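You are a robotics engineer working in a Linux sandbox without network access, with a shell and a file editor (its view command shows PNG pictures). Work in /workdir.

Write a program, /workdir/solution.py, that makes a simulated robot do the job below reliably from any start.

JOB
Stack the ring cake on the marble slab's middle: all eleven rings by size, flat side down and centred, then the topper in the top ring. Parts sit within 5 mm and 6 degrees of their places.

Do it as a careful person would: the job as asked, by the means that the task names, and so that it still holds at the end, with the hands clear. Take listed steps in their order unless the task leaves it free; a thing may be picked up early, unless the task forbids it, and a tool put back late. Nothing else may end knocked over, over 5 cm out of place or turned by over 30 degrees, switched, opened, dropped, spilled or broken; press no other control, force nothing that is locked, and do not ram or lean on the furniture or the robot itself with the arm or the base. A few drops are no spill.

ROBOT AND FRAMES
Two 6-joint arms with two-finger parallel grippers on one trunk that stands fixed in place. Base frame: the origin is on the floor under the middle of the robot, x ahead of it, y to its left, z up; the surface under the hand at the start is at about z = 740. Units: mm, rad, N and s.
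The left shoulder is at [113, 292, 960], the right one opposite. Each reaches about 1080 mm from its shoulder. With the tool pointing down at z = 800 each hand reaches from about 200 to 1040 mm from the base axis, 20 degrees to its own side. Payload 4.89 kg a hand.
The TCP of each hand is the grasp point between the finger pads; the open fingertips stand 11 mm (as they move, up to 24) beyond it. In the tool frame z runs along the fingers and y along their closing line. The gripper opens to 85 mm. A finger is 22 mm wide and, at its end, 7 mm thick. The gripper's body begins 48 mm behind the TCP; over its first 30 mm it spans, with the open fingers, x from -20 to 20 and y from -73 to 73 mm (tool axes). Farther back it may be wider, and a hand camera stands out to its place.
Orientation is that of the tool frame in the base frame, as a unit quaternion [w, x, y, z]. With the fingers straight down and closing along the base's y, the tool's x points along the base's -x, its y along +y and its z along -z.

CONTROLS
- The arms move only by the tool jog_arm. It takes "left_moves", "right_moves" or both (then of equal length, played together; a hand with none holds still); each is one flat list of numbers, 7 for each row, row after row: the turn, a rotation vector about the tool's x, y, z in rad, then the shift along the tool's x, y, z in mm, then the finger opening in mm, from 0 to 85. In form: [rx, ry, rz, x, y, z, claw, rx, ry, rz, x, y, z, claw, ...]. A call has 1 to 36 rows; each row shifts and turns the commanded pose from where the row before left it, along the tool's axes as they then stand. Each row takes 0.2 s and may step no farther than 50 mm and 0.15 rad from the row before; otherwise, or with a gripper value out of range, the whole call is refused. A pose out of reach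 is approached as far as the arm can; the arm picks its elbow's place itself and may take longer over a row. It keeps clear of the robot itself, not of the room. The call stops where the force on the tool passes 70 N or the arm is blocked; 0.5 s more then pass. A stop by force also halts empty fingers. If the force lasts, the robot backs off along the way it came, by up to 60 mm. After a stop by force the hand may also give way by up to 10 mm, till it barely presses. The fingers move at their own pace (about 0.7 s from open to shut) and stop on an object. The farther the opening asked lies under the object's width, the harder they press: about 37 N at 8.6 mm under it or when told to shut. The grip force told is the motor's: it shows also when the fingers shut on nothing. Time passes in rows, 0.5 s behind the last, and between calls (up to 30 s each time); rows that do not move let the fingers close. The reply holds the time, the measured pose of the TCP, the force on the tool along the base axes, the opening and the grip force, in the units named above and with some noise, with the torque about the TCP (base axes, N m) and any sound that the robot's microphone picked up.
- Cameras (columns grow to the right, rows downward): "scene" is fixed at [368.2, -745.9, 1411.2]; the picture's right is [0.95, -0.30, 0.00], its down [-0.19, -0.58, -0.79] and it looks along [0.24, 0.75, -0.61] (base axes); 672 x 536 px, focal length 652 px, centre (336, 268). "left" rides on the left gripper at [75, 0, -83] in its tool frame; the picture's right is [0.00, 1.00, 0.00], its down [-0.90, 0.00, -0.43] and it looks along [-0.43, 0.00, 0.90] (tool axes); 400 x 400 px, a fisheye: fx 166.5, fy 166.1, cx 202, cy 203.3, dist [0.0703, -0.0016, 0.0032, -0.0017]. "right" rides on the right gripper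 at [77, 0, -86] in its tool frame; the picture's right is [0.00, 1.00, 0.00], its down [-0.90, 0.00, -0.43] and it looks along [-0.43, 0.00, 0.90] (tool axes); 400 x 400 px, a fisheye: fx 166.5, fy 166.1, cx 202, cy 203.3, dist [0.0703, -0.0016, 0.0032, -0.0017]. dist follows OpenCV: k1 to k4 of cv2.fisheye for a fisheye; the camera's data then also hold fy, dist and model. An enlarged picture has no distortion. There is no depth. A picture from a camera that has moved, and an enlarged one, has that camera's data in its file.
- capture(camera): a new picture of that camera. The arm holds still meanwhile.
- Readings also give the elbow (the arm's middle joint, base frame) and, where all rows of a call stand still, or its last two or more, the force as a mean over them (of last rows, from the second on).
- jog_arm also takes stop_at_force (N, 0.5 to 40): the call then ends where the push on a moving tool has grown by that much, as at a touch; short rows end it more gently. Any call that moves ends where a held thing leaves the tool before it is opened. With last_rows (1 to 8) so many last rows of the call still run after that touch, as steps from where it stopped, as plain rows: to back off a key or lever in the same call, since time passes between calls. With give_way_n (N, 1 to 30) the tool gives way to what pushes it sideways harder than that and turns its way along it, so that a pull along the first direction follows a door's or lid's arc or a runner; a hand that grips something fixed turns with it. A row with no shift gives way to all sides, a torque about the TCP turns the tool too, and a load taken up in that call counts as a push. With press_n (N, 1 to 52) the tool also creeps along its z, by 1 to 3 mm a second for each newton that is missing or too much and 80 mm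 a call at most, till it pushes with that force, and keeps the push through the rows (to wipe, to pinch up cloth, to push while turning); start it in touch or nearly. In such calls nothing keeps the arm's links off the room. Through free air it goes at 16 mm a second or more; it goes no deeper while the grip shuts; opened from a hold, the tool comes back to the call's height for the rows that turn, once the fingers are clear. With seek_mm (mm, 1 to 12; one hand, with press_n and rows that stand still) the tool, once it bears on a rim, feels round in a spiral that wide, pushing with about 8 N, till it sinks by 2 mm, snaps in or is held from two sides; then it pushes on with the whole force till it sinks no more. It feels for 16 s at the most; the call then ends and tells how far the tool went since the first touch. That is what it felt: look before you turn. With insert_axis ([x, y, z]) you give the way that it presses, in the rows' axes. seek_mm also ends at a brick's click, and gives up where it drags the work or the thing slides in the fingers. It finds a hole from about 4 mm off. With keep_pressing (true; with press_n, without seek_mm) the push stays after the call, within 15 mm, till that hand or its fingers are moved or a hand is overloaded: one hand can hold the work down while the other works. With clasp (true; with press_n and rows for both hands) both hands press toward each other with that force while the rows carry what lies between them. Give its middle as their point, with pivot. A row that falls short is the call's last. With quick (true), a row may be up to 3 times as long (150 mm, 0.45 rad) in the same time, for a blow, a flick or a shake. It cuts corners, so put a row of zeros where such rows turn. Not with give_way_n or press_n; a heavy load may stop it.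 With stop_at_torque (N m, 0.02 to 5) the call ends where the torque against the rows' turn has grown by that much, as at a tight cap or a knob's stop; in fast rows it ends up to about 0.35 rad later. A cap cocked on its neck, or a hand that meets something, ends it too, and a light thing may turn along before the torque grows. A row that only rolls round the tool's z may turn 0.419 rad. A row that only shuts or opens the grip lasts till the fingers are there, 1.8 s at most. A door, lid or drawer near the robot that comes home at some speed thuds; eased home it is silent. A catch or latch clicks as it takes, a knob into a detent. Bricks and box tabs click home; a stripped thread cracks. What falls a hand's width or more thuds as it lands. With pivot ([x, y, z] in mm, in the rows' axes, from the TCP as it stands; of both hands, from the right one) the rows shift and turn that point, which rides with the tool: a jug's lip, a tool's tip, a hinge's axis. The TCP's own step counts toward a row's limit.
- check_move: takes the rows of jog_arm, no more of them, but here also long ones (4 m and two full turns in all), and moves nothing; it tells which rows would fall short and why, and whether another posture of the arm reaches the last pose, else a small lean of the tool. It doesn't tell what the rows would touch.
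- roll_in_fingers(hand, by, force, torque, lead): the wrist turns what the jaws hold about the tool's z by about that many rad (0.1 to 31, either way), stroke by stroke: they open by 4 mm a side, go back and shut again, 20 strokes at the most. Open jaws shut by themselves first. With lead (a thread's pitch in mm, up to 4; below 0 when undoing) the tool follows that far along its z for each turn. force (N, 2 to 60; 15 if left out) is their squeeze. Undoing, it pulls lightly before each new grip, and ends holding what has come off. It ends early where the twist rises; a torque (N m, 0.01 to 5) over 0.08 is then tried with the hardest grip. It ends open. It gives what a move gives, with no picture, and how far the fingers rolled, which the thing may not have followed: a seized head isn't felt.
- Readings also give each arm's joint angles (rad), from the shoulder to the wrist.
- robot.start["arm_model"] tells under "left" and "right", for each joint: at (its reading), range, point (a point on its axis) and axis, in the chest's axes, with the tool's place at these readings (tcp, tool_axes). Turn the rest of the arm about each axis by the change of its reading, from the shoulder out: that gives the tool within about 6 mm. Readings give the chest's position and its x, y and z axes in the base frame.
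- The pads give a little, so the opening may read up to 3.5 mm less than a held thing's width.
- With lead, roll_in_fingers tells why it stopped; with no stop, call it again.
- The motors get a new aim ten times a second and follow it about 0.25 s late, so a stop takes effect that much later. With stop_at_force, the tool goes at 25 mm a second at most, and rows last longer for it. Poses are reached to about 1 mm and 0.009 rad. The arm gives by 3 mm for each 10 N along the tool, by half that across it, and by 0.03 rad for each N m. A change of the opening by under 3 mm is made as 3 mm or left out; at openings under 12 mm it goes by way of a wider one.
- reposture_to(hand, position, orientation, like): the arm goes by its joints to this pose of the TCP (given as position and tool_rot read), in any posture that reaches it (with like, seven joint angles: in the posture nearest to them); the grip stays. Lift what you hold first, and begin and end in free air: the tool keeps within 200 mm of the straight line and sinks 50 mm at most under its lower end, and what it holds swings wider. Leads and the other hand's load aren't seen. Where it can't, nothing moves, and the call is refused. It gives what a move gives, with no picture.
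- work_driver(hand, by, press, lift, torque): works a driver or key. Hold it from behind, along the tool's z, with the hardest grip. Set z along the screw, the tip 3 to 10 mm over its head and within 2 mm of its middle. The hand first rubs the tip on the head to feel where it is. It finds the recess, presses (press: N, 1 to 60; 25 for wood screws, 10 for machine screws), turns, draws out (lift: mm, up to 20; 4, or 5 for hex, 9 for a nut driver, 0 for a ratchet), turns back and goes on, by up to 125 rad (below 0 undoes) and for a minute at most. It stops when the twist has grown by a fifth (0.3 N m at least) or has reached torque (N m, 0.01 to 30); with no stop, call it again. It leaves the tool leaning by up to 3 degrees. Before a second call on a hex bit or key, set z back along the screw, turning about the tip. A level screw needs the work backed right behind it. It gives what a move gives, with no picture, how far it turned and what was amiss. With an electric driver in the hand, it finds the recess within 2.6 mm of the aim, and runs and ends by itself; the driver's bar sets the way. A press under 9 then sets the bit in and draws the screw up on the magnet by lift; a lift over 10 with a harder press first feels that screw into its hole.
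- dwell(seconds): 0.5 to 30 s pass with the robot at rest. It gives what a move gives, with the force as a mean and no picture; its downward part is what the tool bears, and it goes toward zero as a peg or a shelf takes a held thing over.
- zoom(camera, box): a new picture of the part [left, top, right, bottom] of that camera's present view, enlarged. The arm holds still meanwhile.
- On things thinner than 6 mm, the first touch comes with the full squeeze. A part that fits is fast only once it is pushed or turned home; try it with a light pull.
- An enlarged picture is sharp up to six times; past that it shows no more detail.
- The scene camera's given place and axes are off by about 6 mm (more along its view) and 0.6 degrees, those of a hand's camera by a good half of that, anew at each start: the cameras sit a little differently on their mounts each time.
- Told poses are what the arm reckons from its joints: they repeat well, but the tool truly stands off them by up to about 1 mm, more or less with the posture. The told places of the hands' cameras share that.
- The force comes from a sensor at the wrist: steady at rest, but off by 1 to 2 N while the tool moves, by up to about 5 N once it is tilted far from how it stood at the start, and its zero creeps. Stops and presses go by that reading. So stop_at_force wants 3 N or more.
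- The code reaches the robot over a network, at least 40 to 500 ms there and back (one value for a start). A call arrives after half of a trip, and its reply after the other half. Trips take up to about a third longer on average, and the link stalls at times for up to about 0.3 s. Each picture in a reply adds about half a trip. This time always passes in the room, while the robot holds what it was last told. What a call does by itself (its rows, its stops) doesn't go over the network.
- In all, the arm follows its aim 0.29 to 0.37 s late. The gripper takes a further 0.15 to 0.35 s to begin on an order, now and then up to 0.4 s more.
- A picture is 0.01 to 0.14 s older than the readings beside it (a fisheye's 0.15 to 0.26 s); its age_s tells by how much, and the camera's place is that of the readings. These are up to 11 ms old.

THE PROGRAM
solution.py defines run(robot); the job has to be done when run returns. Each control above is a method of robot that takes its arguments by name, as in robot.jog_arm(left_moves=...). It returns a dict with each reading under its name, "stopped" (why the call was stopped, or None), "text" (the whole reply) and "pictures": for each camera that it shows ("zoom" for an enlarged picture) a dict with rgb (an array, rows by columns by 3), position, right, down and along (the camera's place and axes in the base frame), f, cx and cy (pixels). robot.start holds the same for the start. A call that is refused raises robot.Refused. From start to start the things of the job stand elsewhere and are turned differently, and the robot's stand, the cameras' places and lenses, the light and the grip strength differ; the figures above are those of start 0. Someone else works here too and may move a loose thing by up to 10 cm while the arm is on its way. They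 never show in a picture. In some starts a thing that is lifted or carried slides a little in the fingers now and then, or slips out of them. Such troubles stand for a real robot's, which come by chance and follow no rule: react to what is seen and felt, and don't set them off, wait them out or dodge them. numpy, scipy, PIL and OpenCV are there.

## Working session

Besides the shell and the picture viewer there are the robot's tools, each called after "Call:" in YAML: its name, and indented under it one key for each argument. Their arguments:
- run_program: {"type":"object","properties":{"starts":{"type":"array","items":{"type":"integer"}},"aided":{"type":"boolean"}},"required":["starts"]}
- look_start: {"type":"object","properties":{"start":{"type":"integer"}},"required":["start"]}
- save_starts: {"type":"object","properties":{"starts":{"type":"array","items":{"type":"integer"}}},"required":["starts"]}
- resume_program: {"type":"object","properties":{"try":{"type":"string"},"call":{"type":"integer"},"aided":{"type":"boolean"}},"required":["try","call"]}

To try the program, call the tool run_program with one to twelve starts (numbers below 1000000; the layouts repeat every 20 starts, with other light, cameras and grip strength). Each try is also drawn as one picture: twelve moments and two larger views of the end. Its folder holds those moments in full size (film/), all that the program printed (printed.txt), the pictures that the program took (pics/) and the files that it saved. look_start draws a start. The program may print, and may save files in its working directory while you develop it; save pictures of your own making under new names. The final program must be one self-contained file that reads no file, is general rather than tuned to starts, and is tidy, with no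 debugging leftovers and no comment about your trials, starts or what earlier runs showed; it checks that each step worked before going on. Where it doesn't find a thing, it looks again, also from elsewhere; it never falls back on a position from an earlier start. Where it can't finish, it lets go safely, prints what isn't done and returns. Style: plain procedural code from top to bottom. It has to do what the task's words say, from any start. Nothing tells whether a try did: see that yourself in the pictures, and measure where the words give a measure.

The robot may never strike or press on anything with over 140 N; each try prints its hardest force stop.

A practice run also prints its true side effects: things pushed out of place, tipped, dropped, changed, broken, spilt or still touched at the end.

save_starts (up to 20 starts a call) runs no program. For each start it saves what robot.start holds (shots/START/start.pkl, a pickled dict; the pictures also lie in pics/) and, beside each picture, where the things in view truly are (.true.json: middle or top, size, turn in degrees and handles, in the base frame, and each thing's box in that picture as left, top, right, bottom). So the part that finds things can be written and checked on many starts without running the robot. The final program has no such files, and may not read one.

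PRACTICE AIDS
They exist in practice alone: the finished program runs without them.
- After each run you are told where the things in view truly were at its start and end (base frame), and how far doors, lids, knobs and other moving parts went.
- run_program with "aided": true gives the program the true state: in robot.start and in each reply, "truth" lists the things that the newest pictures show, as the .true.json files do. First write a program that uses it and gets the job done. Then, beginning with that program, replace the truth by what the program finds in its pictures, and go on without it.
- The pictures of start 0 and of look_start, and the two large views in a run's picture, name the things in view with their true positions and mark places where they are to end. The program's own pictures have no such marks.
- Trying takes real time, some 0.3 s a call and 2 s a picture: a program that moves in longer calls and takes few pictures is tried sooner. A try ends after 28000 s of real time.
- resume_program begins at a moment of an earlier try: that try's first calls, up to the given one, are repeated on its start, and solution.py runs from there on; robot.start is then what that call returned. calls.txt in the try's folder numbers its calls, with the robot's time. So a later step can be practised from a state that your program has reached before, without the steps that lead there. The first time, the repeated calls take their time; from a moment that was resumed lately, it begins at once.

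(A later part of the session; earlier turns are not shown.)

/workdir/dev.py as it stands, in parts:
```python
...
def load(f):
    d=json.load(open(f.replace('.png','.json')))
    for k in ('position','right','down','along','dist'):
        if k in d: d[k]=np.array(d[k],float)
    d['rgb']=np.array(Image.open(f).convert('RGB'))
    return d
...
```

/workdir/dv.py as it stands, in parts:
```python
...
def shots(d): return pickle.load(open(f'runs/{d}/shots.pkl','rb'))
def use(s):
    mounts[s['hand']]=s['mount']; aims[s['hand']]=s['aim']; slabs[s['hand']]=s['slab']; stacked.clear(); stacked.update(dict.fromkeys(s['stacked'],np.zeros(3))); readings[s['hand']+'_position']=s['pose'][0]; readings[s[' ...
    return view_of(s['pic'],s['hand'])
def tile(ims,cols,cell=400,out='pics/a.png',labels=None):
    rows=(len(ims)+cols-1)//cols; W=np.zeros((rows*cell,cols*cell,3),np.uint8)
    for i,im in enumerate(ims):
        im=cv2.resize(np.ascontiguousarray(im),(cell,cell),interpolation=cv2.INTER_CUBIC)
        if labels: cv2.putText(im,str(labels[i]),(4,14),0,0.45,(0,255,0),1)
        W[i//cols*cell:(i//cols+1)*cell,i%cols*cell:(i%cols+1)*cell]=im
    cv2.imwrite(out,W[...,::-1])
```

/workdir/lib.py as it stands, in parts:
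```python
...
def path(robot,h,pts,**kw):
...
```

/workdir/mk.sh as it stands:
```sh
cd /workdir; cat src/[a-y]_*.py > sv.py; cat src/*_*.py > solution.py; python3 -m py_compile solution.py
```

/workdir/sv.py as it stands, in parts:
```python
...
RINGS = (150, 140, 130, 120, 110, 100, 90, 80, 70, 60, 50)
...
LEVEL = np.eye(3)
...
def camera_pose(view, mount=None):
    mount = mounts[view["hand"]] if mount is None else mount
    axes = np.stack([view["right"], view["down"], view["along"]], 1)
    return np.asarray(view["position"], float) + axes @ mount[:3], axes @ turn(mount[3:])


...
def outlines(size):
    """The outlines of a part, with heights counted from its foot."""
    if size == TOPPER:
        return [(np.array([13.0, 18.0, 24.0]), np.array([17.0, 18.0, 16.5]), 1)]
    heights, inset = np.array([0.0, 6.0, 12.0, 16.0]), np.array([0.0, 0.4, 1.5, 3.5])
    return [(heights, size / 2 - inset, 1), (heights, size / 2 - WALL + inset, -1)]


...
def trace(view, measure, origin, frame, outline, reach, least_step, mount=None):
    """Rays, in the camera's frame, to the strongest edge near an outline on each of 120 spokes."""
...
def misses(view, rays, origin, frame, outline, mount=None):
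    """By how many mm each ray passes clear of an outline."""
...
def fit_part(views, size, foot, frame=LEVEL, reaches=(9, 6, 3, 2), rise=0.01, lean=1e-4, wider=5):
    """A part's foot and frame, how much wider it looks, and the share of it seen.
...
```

```bash
cd /workdir; cat src/a_head.py src/b_move.py src/z_dev.py
```

```text
"""Stack the ring cake on the middle of the marble slab, then set the topper in the top ring."""
import cv2
import numpy as np
from scipy.optimize import least_squares
from scipy.spatial.transform import Rotation

# Sizes and heights in mm. A ring is named by its outer diameter.
RINGS = (150, 140, 130, 120, 110, 100, 90, 80, 70, 60, 50)
TOPPER = 36
WALL = 16.0
RING_HEIGHT = 16.0
TOPPER_HEIGHT = 43.0
PEG = 12.0
SHEET_FLOOR = 744.0
SLAB_TOP = 758.0
SLAB_RADIUS = 90.0

# An outline is (heights, radii, side): side is 1 for an outer face and -1 for a hole.
SLAB_OUTLINE = (np.array([-16.0, -1.0]), np.array([SLAB_RADIUS, SLAB_RADIUS]), 1)

SIDE = {"left": 1.0, "right": -1.0}
UP = np.array([0.0, 0.0, 1.0])
LEVEL = np.eye(3)
FINGER_HALF_WIDTH = 11.0
FINGER_THICKNESS = 7.0
CAMERA_IN_TOOL = np.array([76.0, 0.0, -85.0])
HAND_CORNERS = np.array([[102, 0, -80], [70, 0, -80], [-58, 0, -80], [0, 73, -48], [0, -73, -48],
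                         [0, 50, 11], [0, -50, 11], [0, 0, 24]])
PIXEL_BELOW_CAMERA = (202, 129)

readings = {}  # the newest value of each reading
aims = {}      # per hand: the commanded position, axes and opening
mounts = {}    # per hand: shift and turn of its camera against the told mount
slabs = {}     # per hand: the middle of the slab's top as that arm reckons it
surveys = {}   # per hand: its newest wide view of the table
stacked = {}   # per part on the stack, from the bottom up: how far it sits off its place
loaded = set()  # the hands that carry a part

# ---------------------------------------------------------------- moving

def turn(vector):
    return Rotation.from_rotvec(vector).as_matrix()


def pointing_down(yaw=0.0):
    return turn(yaw * UP) @ np.diag([-1.0, 1.0, -1.0])


def measured_pose(hand):
    w, x, y, z = readings[hand + "_tool_rot"]
    position = np.array(readings[hand + "_position"], float)
    return position, Rotation.from_quat([x, y, z, w]).as_matrix()


def tip_reach(opening):
    """How far the fingertips stand beyond the TCP at this opening."""
    return float(np.interp(opening, [0, 16, 30, 40, 50, 60, 70, 85],
                           [24.2, 24.1, 23.3, 22.2, 20.7, 18.6, 16.0, 10.6]))


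def leg(position=None, axes=None, opening=None, step=40.0):
    """One straight piece of a move; what is left out stays as it is."""
    return position, axes, opening, step


def pause(rows):
    return [leg()] * rows


def move(robot, hand, legs, **options):
    """Run the legs in as few calls as possible. Returns why the arm stopped, or None."""
    position, axes, opening = aims[hand]
    rows = []
    for goal, goal_axes, goal_opening, step in legs:
        goal = position if goal is None else np.array(goal, float)
        goal_axes = axes if goal_axes is None else goal_axes
        opening = opening if goal_opening is None else goal_opening
        spin = Rotation.from_matrix(axes.T @ goal_axes).as_rotvec()
        count = int(np.ceil(max(1, np.linalg.norm(goal - position) / step - 1e-6,
                                np.linalg.norm(spin) / 0.14)))
        for _ in range(count):
            shift = axes.T @ (goal - position) / count
            rows.append([float(v) for v in (*(spin / count), *shift, opening)])
            axes = axes @ turn(spin / count)
        position, axes = goal, goal_axes
    for first in range(0, len(rows), 36):
        batch = rows[first:first + 36]
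        readings.update(robot.jog_arm(**{hand + "_moves": sum(batch, [])}, **options))
        if readings["stopped"]:
            aims[hand] = (*measured_pose(hand), batch[-1][6])
            return readings["stopped"]
    aims[hand] = (position, axes, opening)
    if np.linalg.norm(measured_pose(hand)[0] - position) > 5:
        aims[hand] = (*measured_pose(hand), opening)
        return "the pose was not reached"
    return None


def stack_top():
    return SLAB_TOP + RING_HEIGHT * len(stacked) + (15 if TOPPER in stacked else 0)


def way_to(hand, goal, axes, opening=None):
    """Legs that take an empty hand to the goal over the top of the stack."""
    start = aims[hand][0]
    height = max(stack_top() + 70, min(start[2], goal[2]))
    return [leg([*start[:2], max(start[2], height)]),
            leg([*goal[:2], max(goal[2], height)], axes, opening),
            leg(goal)]


def park(robot, hand):
    goal = np.array([450, SIDE[hand] * 380, max(1000, stack_top() + 70)])
    if np.linalg.norm(aims[hand][0] - goal) > 50:
        move(robot, hand, way_to(hand, goal, pointing_down()))


def make_room(robot, hand):
    park(robot, "left" if hand == "right" else "right")


def stack_clearance(hand, position, axes):
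    """How far the fingers, the knuckles and the camera of a hand stay from the stack."""
    points = position + HAND_CORNERS @ axes.T
    above_slab = np.maximum(points[:, 2] - SLAB_TOP, 0)
    sideways = np.linalg.norm(points[:, :2] - slabs[hand][:2], axis=1) - (80 - above_slab * 5 / 16)
    return np.min(np.maximum(sideways, points[:, 2] - stack_top()))



# ================================================================ development only
import pickle
np.set_printoptions(precision=1, suppress=True, linewidth=200)
LOG = open('log.txt', 'w'); TRUTH = {}; SHOTS = []
def log(*a): print(*[('%.2f' % v if isinstance(v, float) else v) for v in a], file=LOG, flush=True)
def learn(reply):
    for t in reply.get('truth', []):
        if t['name'] == 'cake ring': TRUTH[int(np.ceil(max(t['size'][:2]) / 10 - 0.15) * 10)] = t
        elif t['name'].startswith('choc'): TRUTH[TOPPER] = t
        else: TRUTH[t['name'].split()[0]] = t
def err(size, foot):
    return 'err %s' % (foot[:2] - TRUTH[size]['centre'][:2]) if size in TRUTH else ''
def phase(size, u):
    return 'ph %.0f' % ((np.degrees(np.arctan2(u[1], u[0])) - TRUTH[size]['yaw'] + 11.25) % 22.5 - 11.25) if size in TRUTH else ''
def wf(h): return 'w%s F%s' % (readings[h + '_gripper_width'], readings[h + '_finger_force'])
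def inhand(h, size):
    if size not in TRUTH: return ''
    t = TRUTH[size]; p, R, _ = aims[h]
    return 'true %s tilt %s size %s' % (R.T @ (t['centre'] - p), t['tilt'], t['size'])
def off(size):
    if size not in TRUTH: return ''
    t = TRUTH[size]
    return 'off %s z %s tilt %s' % (np.subtract(t['centre'][:2], TRUTH['marble']['centre'][:2]), t['foot_top_z'], t['tilt'])
class Spy:
    def __init__(self, robot): self.robot = robot
    def __getattr__(self, name):
        thing = getattr(self.robot, name)
        if name not in ('capture', 'zoom'): return thing
        def call(**kw):
            reply = thing(**kw); learn(reply); return reply
        return call
_snap = snap
def snap(robot, hand, half=None, tag=''):
    import inspect as I
    view = _snap(robot, hand, half)
    SHOTS.append(dict(tag=tag or '/'.join(f.function for f in I.stack()[1:3]), hand=hand, pic={k: v for k, v in view.items() if k not in ('warm', 'pale', 'cocoa', 'light', 'amber')},
                      aim=aims[hand], pose=measured_pose(hand), mount=mounts[hand], slab=slabs.get(hand), stacked=dict(stacked), truth=dict(TRUTH),
                      w=readings[hand + '_gripper_width'], F=readings[hand + '_finger_force']))
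    return view
_run = run
def run(robot):
    learn(robot.start)
    try: _run(Spy(robot))
    finally:
        log('clock', readings['clock'], 'pictures', len(SHOTS))
        pickle.dump(SHOTS, open('shots.pkl', 'wb'))
RNG = np.random.default_rng(1)
def INJECT(size): return np.zeros(3)
```

```bash
cd /workdir; cat src/c_see.py
```

```text
# ---------------------------------------------------------------- seeing

def view_of(picture, hand):
    """A picture with the colour measures that tell cake and chocolate from the rest."""
    view = dict(picture, hand=hand)
    rgb = cv2.GaussianBlur(np.asarray(picture["rgb"], np.float32), (0, 0), 0.7)
    red, green, blue = cv2.split(rgb)
    total = red + green + blue + 30
    view["warm"] = (red - blue) / total
    view["pale"] = -view["warm"]
    view["amber"] = (red - blue) / 255
    view["cocoa"] = 2 * (red - 2 * green + blue) / total
    view["light"] = np.log(total)
    return view


def snap(robot, hand, half=None):
    """A view from the hand's camera: the whole fisheye, or enlarged around the point below."""
    if half is None:
        return view_of(robot.capture(camera=hand)["pictures"][hand], hand)
    u, v = PIXEL_BELOW_CAMERA
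    reply = robot.zoom(camera=hand, box=[u - half, v - half, u + half, v + half])
    return view_of(reply["pictures"]["zoom"], hand)


def look_down(robot, hand, spot, height, half=None, yaw=0.0):
    """Bring the camera to this height straight over a spot and take a view."""
    axes = pointing_down(yaw)
    goal = np.array([*spot[:2], height]) - axes @ CAMERA_IN_TOOL
    while stacked and stack_clearance(hand, goal, axes) < 40:
        goal = goal + 10 * UP
    move(robot, hand, way_to(hand, goal, axes, None if hand in loaded else 85) + pause(3))
    return snap(robot, hand, half)


def camera_pose(view, mount=None):
    mount = mounts[view["hand"]] if mount is None else mount
    axes = np.stack([view["right"], view["down"], view["along"]], 1)
    return np.asarray(view["position"], float) + axes @ mount[:3], axes @ turn(mount[3:])


def sample(view, measure, points):
    """A colour measure at points given in the camera's frame; NaN outside the picture."""
    x, y, z = np.moveaxis(points, -1, 0)
    if view.get("dist") is not None:
        radius = np.hypot(x, y) + 1e-9
        angle = np.arctan2(radius, z)
        bent = angle * np.polyval([*view["dist"][::-1], 1], angle ** 2)
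        scale = np.where(angle < 1.3, bent / radius, 1e3)
    else:
        scale = 1 / np.maximum(z, 1e-3)
    u = view["cx"] - 0.5 + view["f"] * scale * x
    v = view["cy"] - 0.5 + (view.get("fy") or view["f"]) * scale * y
    return cv2.remap(view[measure], u.astype(np.float32), v.astype(np.float32),
                     cv2.INTER_LINEAR, borderValue=float("nan"))


def circles(view, measure, height, rims, least_step):
    """The best places, as (score, x, y), for concentric rims (radius, side) at this height.

    The score is the share of the rims across which the measure falls toward their side.
    """
    cell = 1.5
    eye, axes = camera_pose(view)
    steps = np.arange(-200, 201) * cell
    x, y = np.meshgrid(eye[0] + steps, eye[1] + steps)
    plan = sample(view, measure, (np.dstack([x, y, np.full_like(x, height)]) - eye) @ axes)
    plan = cv2.GaussianBlur(plan, (0, 0), 1.0)
    slope = np.nan_to_num(np.gradient(plan)[::-1])
    slope /= np.maximum(cv2.dilate(np.hypot(*slope), np.ones((7, 7))), least_step / 5)
    span = int(max(radius for radius, _ in rims) / cell) + 4
    offset = np.array(np.meshgrid(*[np.arange(-span, span + 1) * cell] * 2))
    distance = np.hypot(*offset) + 1e-6
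    kernel = np.zeros_like(offset)
    for radius, side in rims:
        band = np.exp(-0.5 * ((distance - radius) / 1.2) ** 2)
        kernel -= side * band / band.sum() * offset / distance / len(rims)
    score = sum(cv2.filter2D(s.astype(np.float32), -1, k.astype(np.float32),
                             borderType=cv2.BORDER_CONSTANT) for s, k in zip(slope, kernel))
    found = []
    for _ in range(4):
        best = np.unravel_index(score.argmax(), score.shape)
        found.append((float(score[best]), x[best], y[best]))
        score[np.hypot(x - x[best], y - y[best]) < 20] = -1
    return found


def outlines(size):
    """The outlines of a part, with heights counted from its foot."""
    if size == TOPPER:
        return [(np.array([13.0, 18.0, 24.0]), np.array([17.0, 18.0, 16.5]), 1)]
    heights, inset = np.array([0.0, 6.0, 12.0, 16.0]), np.array([0.0, 0.4, 1.5, 3.5])
    return [(heights, size / 2 - inset, 1), (heights, size / 2 - WALL + inset, -1)]


def candidates(view, size):
    if size == TOPPER:
        return circles(view, "cocoa", SHEET_FLOOR + 18, [(TOPPER / 2, 1)], 0.1)
    rims = [(size / 2, 1), (size / 2 - WALL, -1)]
    return circles(view, "warm", SHEET_FLOOR + 8, rims, 0.1)


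def trace(view, measure, origin, frame, outline, reach, least_step, mount=None):
    """Rays, in the camera's frame, to the strongest edge near an outline on each of 120 spokes."""
    eye, axes = camera_pose(view, mount)
    local_eye = np.linalg.solve(frame, eye - origin)
    angles = np.arange(120) * 2 * np.pi / 120
    spokes = np.stack([np.cos(angles), np.sin(angles), 0 * angles], 1)
    heights, radii, side = outline
    gain = local_eye[2] / (local_eye[2] - heights)
    centres = local_eye[:2] * (1 - gain[:, None])
    along = spokes[:, :2] @ centres.T
    cuts = along + np.sqrt(np.maximum(along ** 2 - (centres ** 2).sum(1) + (radii * gain) ** 2, 0))
    expected = side * np.max(side * cuts, 1)

    def rays_at(offsets):
        points = spokes[:, None] * (expected[:, None] + side * offsets)[..., None]
        return (points @ frame.T + origin - eye) @ axes

    pitch, width = 0.25, 6
    offsets = np.arange(-reach - 1.5, reach + 1.6, pitch)
    sums = np.pad(np.cumsum(sample(view, measure, rays_at(offsets)), 1), ((0, 0), (1, 0)))
    drop = (2 * sums[:, width:-width] - sums[:, :-2 * width] - sums[:, 2 * width:]) / width
    in_view = np.isfinite(drop).all(1)
    drop = np.nan_to_num(drop)
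    best = drop.argmax(1)
    inside = (best > 0) & (best < drop.shape[1] - 1)
    best = np.clip(best, 1, drop.shape[1] - 2)
    before, peak, after = (drop[np.arange(120), best + k] for k in (-1, 0, 1))
    fine = np.clip(0.5 * (before - after) / np.minimum(before - 2 * peak + after, -1e-9), -1, 1)
    rays = rays_at((offsets[0] + (best + fine + width - 0.5) * pitch)[:, None])[:, 0]
    return rays[in_view & inside & (peak > least_step)]


def misses(view, rays, origin, frame, outline, mount=None):
    """By how many mm each ray passes clear of an outline."""
    eye, axes = camera_pose(view, mount)
    to_local = np.linalg.inv(frame)
    eye, rays = to_local @ (eye - origin), rays @ (to_local @ axes).T
    heights, radii, side = outline
    run_out = (heights - eye[2]) / rays[:, 2:]
    distance = np.hypot(eye[0] + run_out * rays[:, :1], eye[1] + run_out * rays[:, 1:2])
    return np.min(side * (distance - radii), 1)


def fit(views, measure, shape, guess, slack, reaches, least_step):
    """Fit shape(values) -> (origin, frame, outlines, mount) to the edges in the views.

    Each value may stray from its guess by about its slack. Returns the values and the share of
    the outlines that the edges bear out.
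    """
    guess, slack = np.array(guess, float), np.array(slack, float)
    values = guess

    def errors(trial):
        origin, frame, lines, mount = shape(trial)
        return np.concatenate([misses(view, rays, origin, frame, lines[k], mount)
                               for view, k, rays in edges])

    def softened(trial, scale):
        miss = errors(trial)
        miss = np.sign(miss) * scale * np.sqrt(np.log1p((miss / scale) ** 2))
        return np.concatenate([miss, (trial - guess) / slack])

    for reach in reaches:
        origin, frame, lines, mount = shape(values)
        edges = [(view, k, trace(view, measure, origin, frame, line, reach, least_step, mount))
                 for view in views for k, line in enumerate(lines)]
        values = least_squares(softened, values, args=(max(0.6, reach / 6),), x_scale=slack,
                               max_nfev=40).x
    return values, np.sum(np.abs(errors(values)) < 1.5) / (120 * len(edges))


def fit_slab(view, guess, reaches=(8, 3, 2.5)):
    def shape(values):
        return np.array([*values, guess[2]]), LEVEL, [SLAB_OUTLINE], None
    values, share = fit([view], "pale", shape, guess[:2], [30, 30], reaches, 0.015)
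    return np.array([*values, guess[2]]), share


def fit_part(views, size, foot, frame=LEVEL, reaches=(9, 6, 3, 2), rise=0.01, lean=1e-4, wider=5):
    """A part's foot and frame, how much wider it looks, and the share of it seen.

    Its height, tilt and width may stray from the guess by about rise, lean and wider.
    """
    def shape(values):
        lines = [(heights, radii + values[5] / 2 + side * values[6], side)
                 for heights, radii, side in outlines(size)]
        return foot + values[:3], turn([*values[3:5], 0]) @ frame, lines, None
    values, share = fit(views, "cocoa" if size == TOPPER else "warm", shape, np.zeros(7),
                        [30, 30, rise, lean, lean, wider, 2], reaches, 0.03)
    return *shape(values)[:2], values[5], share


def fit_hole(view, size, guess):
    """The foot of the stack's top ring, from the edge of its hole, and the share seen."""
    heights, radii, side = outlines(size)[1]

    def shape(values):
        return np.array([*values[:2], guess[2]]), LEVEL, [(heights, radii + values[2], side)], None
    values, share = fit([view], "amber", shape, [*guess[:2], 1], [30, 30, 0.2],
                        (min(14, radii[0] - 2), 6, 3, 2), 0.05)
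    return np.array([*values[:2], guess[2]]), share


def fit_droop(view, size, held):
    """By how many rad a ring that is pinched by its wall hangs askew, and the share seen."""
    position, axes = measured_pose(view["hand"])
    half_height = RING_HEIGHT / 2 * UP

    def shape(values):
        droop, roll, slide, squash, blur = values
        frame = turn([droop, roll, 0]) @ np.diag([1, squash, -1])
        foot = [slide, 0, held[2]] - half_height + frame @ ([0, held[1], 0] - half_height)
        lines = [(h, radii + side * blur, side) for h, radii, side in outlines(size)]
        return position + axes @ foot, axes @ frame, lines, None
    fits = [fit([view], "warm", shape, [np.sign(held[1]) * droop, 0, 0, 0.8, 0],
                [0.2, 0.05, 1.5, 0.1, 0.5], (12, 8, 4, 2.5), 0.03) for droop in (0.0, 0.25)]
    values, share = max(fits, key=lambda result: result[1])
    log('  droop', [('%.2f %.2f %.1f %.2f %.1f' % tuple(v), '%.2f' % sh) for v, sh in fits])
    return np.hypot(*values[:2]), share
```

```bash
cd /workdir; cat src/d_job.py
```

```text
# ---------------------------------------------------------------- finding things

def find_slab(robot, hand):
    """Look for the slab from several places. Returns the middle of its top, or None."""
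    for spot in ((600, 0), (750, 0), (450, 0), (600, 200), (600, -200)):
        view = look_down(robot, hand, spot, max(1080, stack_top() + 220))
        score, x, y = circles(view, "pale", SLAB_TOP, [(SLAB_RADIUS, 1)], 0.05)[0]
        log('  find_slab', score, x, y)
        if score > 0.42:
            return np.array([x, y, SLAB_TOP])
    return None


def calibrate(robot, hand):
    """Find the slab, and from three views of its edge how the camera sits on the hand."""
    make_room(robot, hand)
    for _ in range(3):
        middle = find_slab(robot, hand)
        if middle is None:
            continue
        views = [look_down(robot, hand, middle, height, half, yaw)
                 for height, half, yaw in ((960, 95, 1.3), (1080, 75, 0.0), (960, 95, -1.3))]

        def shape(values):
            return np.array([*values[6:], SLAB_TOP]), LEVEL, [SLAB_OUTLINE], values[:6]
        values, share = fit(views, "pale", shape, [0] * 6 + [*middle[:2]],
                            [8] * 3 + [0.012] * 3 + [30] * 2, (25, 10, 4, 2.5), 0.015)
        log(hand, 'calib', values[:3], 1000 * values[3:6], 'share', share, err('marble', values[6:]))
        if share > 0.85:
            mounts[hand], slabs[hand] = values[:6], np.array([*values[6:], SLAB_TOP])
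            return True
    return False


def view_stack(robot, hand):
    """Look straight down on the slab and note anew where it is. Returns the view, or None."""
    middle = slabs[hand]
    for _ in range(3):
        view = look_down(robot, hand, middle, 1130 + (stack_top() - SLAB_TOP) / 4, 55)
        seen, share = fit_slab(view, middle)
        log('  view_stack', seen - slabs[hand], share, err('marble', seen))
        if share > 0.4 and np.linalg.norm(seen - middle) < 8:
            shift = seen - slabs[hand]
            for each in SIDE if np.linalg.norm(shift) > 4 else [hand]:
                slabs[each] = slabs[each] + shift
            return view
        middle = find_slab(robot, hand)
        if middle is None:
            return None
    return None


def is_on_stack(hand, spot):
    return bool(stacked) and np.linalg.norm(spot[:2] - slabs[hand][:2]) < 60


def sightings(view, size):
    """Where a survey view seems to show this part, the likeliest place first."""
    found = []
    for score, x, y in candidates(view, size):
        if score > 0.3:
            spot = np.array([x, y, SHEET_FLOOR])
            foot, _, wider, share = fit_part([view], size, spot)
            if size == TOPPER:
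                found.append((score, spot))
            elif abs(wider) < 6 and share > 0.4:
                found.append((share - abs(wider) / 20, foot))
    return [foot for _, foot in sorted(found, key=lambda item: -item[0])
            if not is_on_stack(view["hand"], foot)]


def hand_for(spot):
    return "left" if spot[1] > slabs["left"][1] else "right"


def survey(robot, hand, ahead=40, aside=290):
    make_room(robot, hand)
    spot = slabs[hand][:2] + (ahead, SIDE[hand] * aside)
    surveys[hand] = look_down(robot, hand, spot, 1080)


def inspect(robot, size, spot):
    """Look at a part from straight above. Returns the view, its foot and its frame, or None."""
    hand = hand_for(spot)
    make_room(robot, hand)
    view = look_down(robot, hand, spot, 960, 80)
    foot, frame, wider, share = fit_part([view], size, spot)
    log('  inspect', size, hand, foot, 'wider %.1f share %.2f' % (wider, share), err(size, foot))
    if share > 0.72 and (size == TOPPER or abs(wider) < 3.5):
        return view, foot, frame
    return None


def locate(robot, size, last_seen):
    """Find a loose part: where it was seen last, then by looking around anew."""
    spots = [spot for view in surveys.values() for spot in sightings(view, size)[:2]]
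    for spot in spots if last_seen is None else [last_seen]:
        found = inspect(robot, size, spot)
        if found:
            return found
    for ahead, aside in ((40, 290), (0, 130), (-120, 250), (150, 400)):
        for hand in SIDE:
            survey(robot, hand, ahead, aside)
            for spot in sightings(surveys[hand], size)[:2]:
                found = inspect(robot, size, spot)
                if found:
                    return found
    return None


# ---------------------------------------------------------------- gripping

def grips_for(size):
    """The grips for a part, the gentlest first. The last one has a finger outside the part.

    A grip gives how far from the part's axis the TCP goes and three openings: clear of the
    part, nearly touching it, and holding it.
    """
    if size == TOPPER:
        return [dict(kind="around", offset=0.0, clear=50.0, near=44.0, tight=34.0)]
    around = dict(kind="around", offset=0.0, clear=size + 14.0, near=size + 6.0, tight=0.8 * size + 5)
    if size < 70:
        return [around]
    hole = np.sqrt((size / 2 - WALL) ** 2 - FINGER_HALF_WIDTH ** 2)
    span, wall = 2 * (hole - FINGER_THICKNESS), size / 2 - hole
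    spread = dict(kind="spread", offset=0.0, clear=span - 13, near=span - 4, tight=span + 8)
    pinch = dict(kind="pinch", offset=hole + wall / 2, clear=wall + 9, near=wall + 3,
                 tight=12.0 if size > 100 else 12.5)
    if spread["tight"] > 85:
        return [pinch]
    return [spread] * 4 + [pinch if size > 70 else around]


def axes_along(direction):
    """Fingers down and closing along this direction, with the camera on the robot's side."""
    return pointing_down(np.arctan2(direction[1], direction[0]) % np.pi - np.pi / 2)


def free_direction(view, foot, frame, grip, tried):
    """The untried direction from the part's axis in which fingers and hand have the most room."""
    hand, offset, opening = view["hand"], grip["offset"], grip["clear"]
    angles = np.radians(np.arange(0, 360, 5))
    outward = np.stack([np.cos(angles), np.sin(angles), 0 * angles], 1)
    across = np.cross(UP, outward)
    depth, side = (grid.ravel() for grid in np.meshgrid(np.arange(0, 27, 2), np.arange(-18, 19, 3)))
    weight = np.tile(np.where((depth < 17) & (np.abs(side) < 14), 1.0, 0.3), 2)
    if grip["kind"] == "spread":
        depth = depth / 2
    along = np.concatenate([offset + opening / 2 + depth, offset - opening / 2 - depth])
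    points = along[:, None] * outward[:, None] + np.tile(side, 2)[:, None] * across[:, None]
    eye, axes = camera_pose(view)
    clutter = 0
    for measure, scale in (("warm", 0.1), ("light", 1.0)):
        seen = sample(view, measure, (foot + points @ frame.T - eye) @ axes)
        clutter += np.nan_to_num(np.minimum(np.abs(seen - np.nanmedian(seen)) / scale, 1), nan=0.3)
    cost = clutter @ weight / weight.sum()
    cost += 0.02 * SIDE[hand] * outward[:, 1] if offset else 0.05 * np.abs(outward[:, 0])
    for direction in tried:
        cost += (outward @ direction if offset else np.abs(outward @ direction)) > np.cos(0.13)
    if stacked:
        cost += [3 * (stack_clearance(hand, foot + frame @ (offset * direction + 20 * UP),
                                      frame @ axes_along(direction)) < 12) for direction in outward]
    return outward[cost.argmin()]


def let_go(robot, hand, grip, position):
    """Lower the hand gently toward this position, open it and draw it up."""
    up = -aims[hand][1][:, 2]
    st = move(robot, hand, [leg(position + 7 * up, step=5), leg(position, step=2), leg()], stop_at_force=5)
    log('  down', st, aims[hand][0] - position, readings[hand + '_ft_force'], wf(hand))
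    move(robot, hand, [leg(opening=grip["clear"]), leg(), leg(aims[hand][0] + 50 * up, step=12)])
    loaded.discard(hand)


def settle(robot, hand):
    """Wait until the fingers press steadily."""
    for _ in range(8):
        before = readings[hand + "_gripper_width"]
        readings.update(robot.dwell(seconds=1.0))
        log('  settle', wf(hand))
        if (abs(readings[hand + "_gripper_width"] - before) < 0.5
                and readings[hand + "_finger_force"] > 0.6):
            return


def pick(robot, hand, size, foot, frame, grip, outward):
    """Take a part up. Returns where its foot then lies in the tool's frame, or None."""
    axes, up = frame @ axes_along(outward), frame @ UP
    spot = foot + grip["offset"] * frame @ outward
    clear, near, tight = grip["clear"], grip["near"], grip["tight"]

    def tips_at(height, opening):
        return spot + (height + tip_reach(opening)) * up

    height = TOPPER_HEIGHT if size == TOPPER else RING_HEIGHT
    if move(robot, hand, way_to(hand, tips_at(height + 12, clear), axes, clear) + pause(3)):
        return None
    if not is_on_stack(hand, foot):
        seen, _, wider, share = fit_part([snap(robot, hand, tag='last')], size, foot, frame, (6, 3, 2))
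        log('  last', grip['kind'], 'dir %.0f' % np.degrees(np.arctan2(outward[1], outward[0])), phase(size, outward), seen - foot, 'wider %.1f share %.2f' % (wider, share), err(size, seen))
        if share < 0.3 or np.linalg.norm(seen - foot) > 4:
            return None
    if size == TOPPER:
        floor, level = 0.0, 11.0
        if move(robot, hand, [leg(tips_at(level, tight), step=5)], stop_at_force=5):
            return None
    else:
        move(robot, hand, [leg(tips_at(height + 3, clear))])
        touched = move(robot, hand, [leg(tips_at(-5, clear), step=2), leg()], stop_at_force=4)
        floor = (aims[hand][0] - tips_at(0, clear)) @ up if touched else 0.0
        level = floor + 0.4
        log('  floor', touched is not None, floor)
        if floor > 2.5:
            return None
    position = tips_at(level, min(near, tight))
    legs = [leg(tips_at(level, min(clear, tight))), leg(opening=near)]
    if grip["kind"] == "spread":
        legs += [leg(position), leg()]
    legs += [leg(opening=tight)]
    if grip["kind"] == "around":
        move(robot, hand, legs)
        settle(robot, hand)
        legs = []
    stopped = move(robot, hand, legs + [leg(position + 4 * up), leg(position + 35 * up, step=10)] + pause(3))
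    log('  lifted', stopped, wf(hand))
    return None if stopped else axes.T @ (foot + floor * up - position)


def is_held(view, size, grip, held):
    """Whether the part hangs in the fingers as it should."""
    hand = view["hand"]
    if grip["kind"] == "pinch":
        return readings[hand + "_finger_force"] > 1 and fit_droop(view, size, held)[0] < 0.14
    position, axes = measured_pose(hand)
    foot = position + axes @ held
    seen, frame, _, share = fit_part([view], size, foot, axes @ pointing_down(), (4, 3, 2), 2, 0.05, 1)
    log('  is_held', axes.T @ (seen - foot), 'share', share)
    return share > 0.35 or grip["kind"] == "around" and readings[hand + "_finger_force"] > 0.6


def pattern(view, size, held):
    """The brightness on the side of a held ring that faces the camera."""
    position, axes = measured_pose(view["hand"])
    angle, step = (grid.ravel() for grid in np.meshgrid(np.linspace(-0.9, 0.9, 60), np.arange(12)))
    radius = size / 2 - np.interp(step, [0, 4, 6, 11], [0, 1.5, 3.5, 13])
    height = np.interp(step, [0, 4, 6], [2, 12, 16])
    points = held + np.stack([radius * np.cos(angle), radius * np.sin(angle), -height], 1)
    eye, camera_axes = camera_pose(view)
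    return sample(view, "amber", ((position + points @ axes.T - eye) @ camera_axes)[None])[0]


# ---------------------------------------------------------------- stacking

def seat_for(hand, size):
    """Where the foot of the next part belongs."""
    seat = slabs[hand] + RING_HEIGHT * len(stacked) * UP
    return seat + stacked[RINGS[-1]] - PEG * UP if size == TOPPER else seat


def carry(robot, hand, size, grip, held, lifted):
    """Bring a held part over its seat. Returns the hand's position that seats it, or None."""
    for _ in range(3):
        position, axes, _ = aims[hand]
        axes = axes_along(axes[:, 1])
        goal = seat_for(hand, size) - axes @ held + INJECT(size)
        above = goal + 30 * UP
        back = (position - above) * (1, 1, 0)
        beside = above + back * min(1, (SLAB_RADIUS + size / 2) / max(np.linalg.norm(back), 1))
        clear = max(position[2], SHEET_FLOOR + 45 + held[2])
        stopped = move(robot, hand, [leg([*position[:2], clear], axes, step=15),
                                     leg([*beside[:2], max(clear, above[2])], step=25),
                                     leg(above, step=20)] + pause(3))
        view = snap(robot, hand, tag='over')
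        log('  over', stopped, wf(hand), inhand(hand, size), off(size))
        if grip["kind"] == "spread":
            likeness = np.corrcoef(lifted, pattern(view, size, held))[0, 1]
            log('  likeness', likeness)
            still_held = likeness > 0.5
        else:
            still_held = readings[hand + "_finger_force"] > 0.6
        if stopped or not still_held:
            return None
        seen, share = fit_slab(view, slabs[hand], (5, 3, 2.5))
        log('  slab check', seen - slabs[hand], share)
        if share > 0.2 and np.linalg.norm(seen - slabs[hand]) < 4:
            return goal
        if view_stack(robot, hand) is None:
            return None
    return None


def nudge(robot, hand, size, foot, seat):
    """Slide the top ring onto its seat with the pad of one finger."""
    grip = grips_for(size)[-1]
    opening = grip["clear"]
    outward = (foot - seat) / np.linalg.norm(foot - seat)
    level = (4 + tip_reach(opening)) * UP
    start = foot + grip["offset"] * outward + level
    end = seat + (0.99 * size - opening) / 2 * outward + level
    move(robot, hand, way_to(hand, start + 20 * UP, axes_along(outward), opening) + pause(1))
    if not move(robot, hand, [leg(start, step=4)], stop_at_force=4):
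        move(robot, hand, [leg(end, step=2), leg(), leg(end + 3 * outward)])
    log('  nudged', readings['stopped'], readings[hand + '_ft_force'])
    move(robot, hand, [leg(aims[hand][0] + 40 * UP, step=12)])


def centre(robot, hand, size):
    """Check the ring just set down and slide it home. Returns how far off it sits, or None."""
    for attempt in range(5):
        view = view_stack(robot, hand)
        if view is None:
            return None
        seat = seat_for(hand, size)
        foot, share = fit_hole(view, size, seat)
        miss = np.linalg.norm(foot - seat)
        log('  centre', foot - seat, 'share', share, off(size))
        if share < 0.6 or miss > 10:
            return None
        if miss < 2.5 or attempt == 4:
            return foot - seat if miss < 4 else None
        nudge(robot, hand, size, foot, seat)


def check_topper(robot, hand):
    """Check the topper just set down. Returns how far off it sits, or None."""
    view = view_stack(robot, hand)
    if view is None:
        return None
    seat = seat_for(hand, TOPPER)
    foot, _, wider, share = fit_part([view], TOPPER, seat)
    log('  topper', foot - seat, 'wider', wider, 'share', share, off(TOPPER), off(50))
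    return foot - seat if share > 0.6 and np.linalg.norm(foot - seat) < 4 else None


def add_part(robot, size):
    """Put one part on the stack, trying again whenever a step fails. Returns whether it sits."""
    grips, tried, last_seen, weak = grips_for(size), [], None, 0
    for attempt in range(10):
        found = locate(robot, size, last_seen)
        if not found:
            return False
        view, last_seen, frame = found
        hand, grip = view["hand"], grips[attempt % len(grips)]
        tried.append(free_direction(view, last_seen, frame, grip, tried))
        held = pick(robot, hand, size, last_seen, frame, grip, tried[-1])
        if held is None:
            move(robot, hand, [leg(opening=grip["clear"])])
            continue
        loaded.add(hand)
        view = snap(robot, hand, tag='held')
        log('  held', inhand(hand, size), 'expected', held)
        is_weak = grip["kind"] == "pinch" and readings[hand + "_finger_force"] < 7 and weak < 2
        if is_weak or not is_held(view, size, grip, held):
            log('  PUT BACK', is_weak)
            weak += is_weak
            let_go(robot, hand, grip, aims[hand][0] + 33.5 * aims[hand][1][:, 2])
            continue
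        goal = carry(robot, hand, size, grip, held, pattern(view, size, held))
        if goal is None:
            snap(robot, hand, tag='lost'); log('  FAILED', TRUTH.get(size))
            move(robot, hand, [leg(opening=grip["clear"])])
            loaded.discard(hand)
            continue
        let_go(robot, hand, grip, goal + 1.5 * UP)
        miss = check_topper(robot, hand) if size == TOPPER else centre(robot, hand, size)
        if miss is not None:
            stacked[size] = miss
            return True
        log('  NOT SEATED', TRUTH.get(size))
    return False


def run(robot):
    readings.update(robot.start)
    for hand in SIDE:
        aims[hand] = (*measured_pose(hand), 85.0)
        mounts[hand] = np.zeros(6)
    for hand in ("right", "left"):
        if not calibrate(robot, hand):
            return
        survey(robot, hand)
    for size in RINGS + (TOPPER,):
        log('==', size)
        if not add_part(robot, size):
            break
    for hand in SIDE:
        park(robot, hand)
```

```bash
cd /workdir; cat dv.py; cat t14.py; cat probe12.py; ls runs | tail -30; ls -la runs/*/shots.pkl | awk '{print $5,$9}' | tail -30
```

```text
import pickle,numpy as np,cv2
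import sv
from sv import *
np.set_printoptions(precision=1,suppress=True,linewidth=200)
def shots(d): return pickle.load(open(f'runs/{d}/shots.pkl','rb'))
def use(s):
    mounts[s['hand']]=s['mount']; aims[s['hand']]=s['aim']; slabs[s['hand']]=s['slab']; stacked.clear(); stacked.update(dict.fromkeys(s['stacked'],np.zeros(3))); readings[s['hand']+'_position']=s['pose'][0]; readings[s['hand']+'_tool_rot']=np.roll(Rotation.from_matrix(s['pose'][1]).as_quat(),1)
    return view_of(s['pic'],s['hand'])
def tile(ims,cols,cell=400,out='pics/a.png',labels=None):
    rows=(len(ims)+cols-1)//cols; W=np.zeros((rows*cell,cols*cell,3),np.uint8)
    for i,im in enumerate(ims):
        im=cv2.resize(np.ascontiguousarray(im),(cell,cell),interpolation=cv2.INTER_CUBIC)
        if labels: cv2.putText(im,str(labels[i]),(4,14),0,0.45,(0,255,0),1)
        W[i//cols*cell:(i//cols+1)*cell,i%cols*cell:(i%cols+1)*cell]=im
    cv2.imwrite(out,W[...,::-1])
from dv import *
import glob,os
res={}
for run in sorted(os.listdir('runs')):
  if not os.path.exists(f'runs/{run}/shots.pkl') or run<'020': continue
  try: S=shots(run)
  except Exception: continue
  for s in S:
    if not isinstance(s,dict) or 'tag' not in s or s['pic'].get('dist') is not None or abs(s['pic']['position'][2]-960)>5: continue
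    s['slab']=s.get('slab'); v=use(s); eye,ax=camera_pose(v)
    c=[k for k in RINGS[:8] if k in s['truth'] and k not in s['stacked'] and np.linalg.norm(np.subtract(s['truth'][k]['centre'][:2],eye[:2]))<10]
    if not c: continue
    d=c[0]; t=s['truth'][d]
    foot,_,w,sh=fit_part([v],d,np.array([*t['centre'][:2],744.]))
    if sh<0.85: continue
    line=outlines(d)[1]; rays=trace(v,'warm',foot,LEVEL,line,3,0.03); m=misses(v,rays,foot,LEVEL,line)
    P=eye+(rays@ax.T)*((foot[2]-eye[2])/(rays@ax.T)[:,2:]); a=np.arctan2(*(P-foot)[:,1::-1].T)-np.radians(t['yaw'])
    A=np.concatenate([np.cos(np.outer(a,range(9))),np.sin(np.outer(a,range(1,9)))],1)
    x=np.linalg.lstsq(A,m,rcond=None)[0]; H=x[1:9]+1j*x[9:]
    res.setdefault(d,[]).append((run,H,np.std(m-A@x)))
for d,v in sorted(res.items()):
    H=np.array([h for _,h,_ in v]); M=H.mean(0)
    print(d,len(v),'amp',np.abs(M).round(2).tolist(),'sd',H.std(0).round(2).tolist(),'ph8 %.1f'%(np.degrees(np.angle(M[7]))/8),'dev',np.percentile(np.degrees(np.angle(H[:,7]/M[7]))/8,[0,10,50,90,100]),'res %.2f'%np.mean([r for *_,r in v]))
def strain(view, size, guess):
    def shape(v):
        lines = [(h, r + s * v[5], s) for h, r, s in outlines(size)]
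        return np.array([v[0], v[1], 744]), np.array([[v[2] + v[3], v[4], 0], [v[4], v[2] - v[3], 0], [0, 0, 1]]), lines, None
    v, sh = fit([view], 'warm', shape, [*guess[:2], 1, 0, 0, 0], [30, 30, .2, .2, .2, 2], (9, 6, 3, 2), 0.03)
    return 200 * v[3:5]
rng = np.random.default_rng()
def trial(robot, hand, d, ph, cmd, view, s0):
    t = TRUTH[d]; foot = np.array([*t['centre'][:2], 744.])
    if t['tilt'] > 1: return None
    grip = dict(grips_for(d)[-1], tight=cmd)
    u = free_direction(view, foot, LEVEL, grip, TRIED[d][-2:]); TRIED[d].append(u)
    a = np.degrees(np.arctan2(u[1], u[0])); a = np.round((a - t['yaw']) / 22.5) * 22.5 + t['yaw'] + ph * rng.choice([-1, 1])
    u = np.array([np.cos(np.radians(a)), np.sin(np.radians(a)), 0])
    global log
    L = log; log = lambda *a: None
    held = pick(robot, hand, d, foot, LEVEL, grip, u)
    log = L
    o = '%d ph %.1f cmd %.1f:' % (d, ph, cmd)
    def rd():
        snap(robot, hand, tag='held'); t = TRUTH[d]
        return ' w%.1f/%.0f t%d' % (readings[hand + '_gripper_width'], readings[hand + '_finger_force'], t['tilt'])
    if held is not None:
        o += rd(); q = aims[hand][0]
        st = move(robot, hand, [leg(q + (-25, 0, 0), step=25), leg(q + (25, 0, 0), step=25), leg(q + (0, 25, 0), step=25), leg(q + (0, -25, 0), step=25), leg(q, step=25), leg(q + 75 * UP, step=25), leg(q, step=25)] + pause(20))
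        o += ' |' + rd() + (' STOP' if st else '')
        L = log; log = lambda *a: None
        let_go(robot, hand, grip, q - 33.5 * UP)
        log = L
    else: o += ' NOPICK'; move(robot, hand, [leg(opening=grip['clear'])])
    v = look_down(robot, hand, TRUTH[d]['centre'], 960, 80, rng.uniform(-0.4, 0.4)); t = TRUTH[d]; s = strain(v, d, t['centre'])
    log(o, 'moved %.0f' % np.linalg.norm(t['centre'][:2] - foot[:2]), 'dent %.1f' % np.linalg.norm(s - s0))
    return v, s
TRIED = {d: [] for d in RINGS}
def run(robot):
    learn(robot.start); robot = Spy(robot); readings.update(robot.start)
    for hand in SIDE:
        aims[hand] = (*measured_pose(hand), 85.0); mounts[hand] = np.zeros(6)
    for hand, ds in (('right', (140,)), ('left', (150, 130))):
        calibrate(robot, hand); look_down(robot, hand, (680, SIDE[hand] * 290), 1080)
        for d in ds:
            v = look_down(robot, hand, TRUTH[d]['centre'], 960, 80); s = strain(v, d, TRUTH[d]['centre'])
            for ph, cmd in ((0, 12), (2, 12), (3.5, 12), (0, 12.6), (2, 12), (3.5, 12), (0, 12)):
                r = trial(robot, hand, d, ph, cmd, v, s)
                if r is None: break
                v, s = r
    pickle.dump([x for x in SHOTS if x['pic'].get('dist') is None], open('shots.pkl', 'wb'))
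021_start7
022_start1
023_start1
023_start3
023_start9
024_start2
024_start3
025_start11
025_start2
025_start4
026_start2
026_start4
027_start2
028_start2
029_start2
029_start4
030_start2
031_start2
031_start4
032_start2
032_start4
033_start2
033_start3
033_start4
033_start5
034_start2
034_start26
034_start3
034_start5
035_start2
37687289 runs/018_start1/shots.pkl
16911649 runs/019_start1/shots.pkl
17394244 runs/019_start2/shots.pkl
16911797 runs/019_start3/shots.pkl
16911512 runs/019_start5/shots.pkl
46386094 runs/024_start2/shots.pkl
11596603 runs/024_start3/shots.pkl
11598240 runs/030_start2/shots.pkl
21259734 runs/031_start2/shots.pkl
22227495 runs/031_start4/shots.pkl
21259253 runs/032_start2/shots.pkl
23676816 runs/032_start4/shots.pkl
15461917 runs/033_start2/shots.pkl
46389394 runs/033_start3/shots.pkl
48323265 runs/033_start4/shots.pkl
59434884 runs/033_start5/shots.pkl
14494252 runs/034_start2/shots.pkl
14495636 runs/034_start26/shots.pkl
14496763 runs/034_start3/shots.pkl
11596222 runs/034_start5/shots.pkl
11110940 runs/035_start2/shots.pkl
```

```bash
cd /workdir; sh mk.sh; cat > t15.py <<'E'
from dv import *
import os
out=[]
for run in sorted(os.listdir('runs')):
  if not os.path.exists(f'runs/{run}/shots.pkl') or run<'020': continue
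  try: S=shots(run)
  except Exception: continue
  for s in S:
    if not isinstance(s,dict) or 'tag' not in s or s['pic'].get('dist') is not None or abs(s['pic']['position'][2]-960)>5: continue
    s['slab']=s.get('slab'); v=use(s); eye,ax=camera_pose(v)
    c=[k for k in RINGS[:4] if k in s['truth'] and k not in s['stacked'] and np.linalg.norm(np.subtract(s['truth'][k]['centre'][:2],eye[:2]))<10]
    if not c: continue
    d=c[0]; t=s['truth'][d]
    if t['tilt']>1: continue
    foot,_,w,sh=fit_part([v],d,np.array([*t['centre'][:2],744.]))
    if sh<0.8: continue
    out.append((run,d,s,foot))
pickle.dump(out,open('phase_data.pkl','wb'))
import collections
print(collections.Counter((r,d) for r,d,_,_ in out))
E
python3 t15.py
cat > t16.py <<'E'
from dv import *
D=pickle.load(open('phase_data.pkl','rb'))
res={}
for run,d,s,foot in D:
    v=use(s); eye,ax=camera_pose(v); t=s['truth'][d]
    Hs=[]
    for meas,step in (('warm',0.03),('amber',0.03)):
      for line in outlines(d):
        rays=trace(v,meas,foot,LEVEL,line,3,step); m=line[2]*misses(v,rays,foot,LEVEL,line)
        P=eye+(rays@ax.T)*((foot[2]-eye[2])/(rays@ax.T)[:,2:]); a=np.arctan2(*(P-foot)[:,1::-1].T)-np.radians(t['yaw'])
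        ks=[1,2,3,4,8,16]
        A=np.concatenate([np.ones((len(a),1)),np.cos(np.outer(a,ks)),np.sin(np.outer(a,ks))],1)
        w=np.ones(len(a))
        for _ in range(4):
            x=np.linalg.lstsq(A*w[:,None],m*w,rcond=None)[0]; r=m-A@x; w=1/np.sqrt(1+(r/0.25)**2)
        H=x[1:7]+1j*x[7:]; Hs.append((H[4],H[5],1.48*np.median(abs(r))))
    res.setdefault(d,[]).append(Hs)
for d,v in sorted(res.items()):
    v=np.array(v)
    for k,n in enumerate(['warm out','warm in','amber out','amber in']):
        H=v[:,k,0]; M=H.mean(); H16=v[:,k,1]
        print(d,n,len(H),'amp %.3f sd %.3f ph %.1f'%(abs(M),H.std(),np.degrees(np.angle(M))/8),'dev',np.percentile(np.degrees(np.angle(H/M))/8,[0,10,50,90,100]),'h16 %.3f sd %.3f'%(abs(H16.mean()),H16.std()),'res %.2f'%v[:,k,2].real.mean())
E
python3 t16.py
```

```text
Counter({('034_start2', 140): 8, ('034_start2', 150): 8, ('034_start2', 130): 8, ('034_start26', 140): 8, ('034_start26', 150): 8, ('034_start26', 130): 8, ('034_start3', 140): 8, ('034_start3', 150): 8, ('034_start3', 130): 8, ('033_start3', 140): 3, ('033_start3', 130): 3, ('033_start4', 150): 3, ('033_start4', 140): 3, ('033_start5', 150): 3, ('033_start5', 140): 3, ('034_start5', 150): 3, ('033_start2', 140): 2, ('033_start3', 120): 2, ('033_start5', 130): 2, ('034_start5', 140): 2, ('024_start2', 150): 1, ('024_start2', 140): 1, ('024_start2', 130): 1, ('024_start2', 120): 1, ('024_start3', 150): 1, ('033_start2', 150): 1, ('033_start3', 150): 1, ('033_start4', 130): 1, ('033_start4', 120): 1, ('033_start5', 120): 1, ('034_start5', 130): 1})
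120 warm out 5 amp 0.134 sd 0.078 ph 1.7 dev [-5.9 -4.4  0.3  3.3  5.2] h16 0.001 sd 0.045 res 0.92
120 warm in 5 amp 0.092 sd 0.013 ph 1.8 dev [-1.6 -0.9  0.2  0.6  0.8] h16 0.008 sd 0.023 res 0.09
120 amber out 5 amp 0.153 sd 0.022 ph 2.8 dev [-0.4 -0.4 -0.3  0.8  1.4] h16 0.005 sd 0.012 res 0.27
120 amber in 5 amp 0.112 sd 0.012 ph 3.3 dev [-0.4 -0.3  0.   0.3  0.3] h16 0.005 sd 0.017 res 0.06
130 warm out 32 amp 0.142 sd 0.040 ph -20.8 dev [-3.9 -1.5 -0.2  2.   3.1] h16 0.026 sd 0.063 res 0.46
130 warm in 32 amp 0.152 sd 0.022 ph -18.9 dev [-1.5 -0.9 -0.1  1.   1.1] h16 0.006 sd 0.016 res 0.08
130 amber out 32 amp 0.150 sd 0.015 ph -20.2 dev [-1.6 -0.8  0.   0.8  1.3] h16 0.004 sd 0.013 res 0.18
130 amber in 32 amp 0.118 sd 0.031 ph -19.9 dev [-1.9 -0.7 -0.1  0.6  1.6] h16 0.005 sd 0.017 res 0.08
140 warm out 38 amp 0.153 sd 0.114 ph -0.5 dev [-15.   -4.8  -0.4   4.9   8.2] h16 0.005 sd 0.076 res 0.82
140 warm in 38 amp 0.115 sd 0.028 ph 0.1 dev [-2.  -1.3 -0.   1.3  2. ] h16 0.004 sd 0.025 res 0.11
140 amber out 38 amp 0.141 sd 0.015 ph 0.8 dev [-1.3 -0.5 -0.1  0.7  1. ] h16 0.001 sd 0.012 res 0.19
140 amber in 38 amp 0.124 sd 0.019 ph 0.7 dev [-1.3 -0.7 -0.1  1.   2.7] h16 0.002 sd 0.017 res 0.08
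150 warm out 37 amp 0.128 sd 0.030 ph 22.3 dev [-1.5 -1.1  0.   1.   1.5] h16 0.011 sd 0.025 res 0.31
150 warm in 37 amp 0.106 sd 0.028 ph 22.3 dev [-3.2 -2.4 -0.1  1.5  3.1] h16 0.004 sd 0.017 res 0.09
150 amber out 37 amp 0.140 sd 0.012 ph 22.4 dev [-1.2 -0.5 -0.   0.4  2.1] h16 0.004 sd 0.011 res 0.11
150 amber in 37 amp 0.124 sd 0.022 ph 22.4 dev [-2.6 -1.   0.1  1.2  2.2] h16 0.007 sd 0.025 res 0.10
```

```bash
cd /workdir; cat > t17.py <<'E'
from dv import *
S=shots('033_start3')
print([(i,s['tag']) for i,s in enumerate(S)][:40])
idx=[4,9,10,12,13,14]+[i for i,s in enumerate(S) if s['tag']=='over'][6:9]+[len(S)-6,len(S)-2,len(S)-1]
tile([S[i]['pic']['rgb'] for i in idx],4,380,labels=[(i,S[i]['tag']) for i in idx])
E
python3 t17.py
```

```text
[(0, 'look_down/find_slab'), (1, 'look_down/calibrate'), (2, 'look_down/calibrate'), (3, 'look_down/calibrate'), (4, 'look_down/survey'), (5, 'look_down/find_slab'), (6, 'look_down/calibrate'), (7, 'look_down/calibrate'), (8, 'look_down/calibrate'), (9, 'look_down/survey'), (10, 'look_down/inspect'), (11, 'last'), (12, 'held'), (13, 'over'), (14, 'look_down/view_stack'), (15, 'look_down/inspect'), (16, 'last'), (17, 'held'), (18, 'look_down/inspect'), (19, 'last'), (20, 'held'), (21, 'look_down/inspect'), (22, 'last'), (23, 'held'), (24, 'over'), (25, 'look_down/view_stack'), (26, 'look_down/inspect'), (27, 'last'), (28, 'held'), (29, 'look_down/inspect'), (30, 'last'), (31, 'held'), (32, 'look_down/inspect'), (33, 'last'), (34, 'held'), (35, 'over'), (36, 'look_down/view_stack'), (37, 'look_down/inspect'), (38, 'last'), (39, 'held')]
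```

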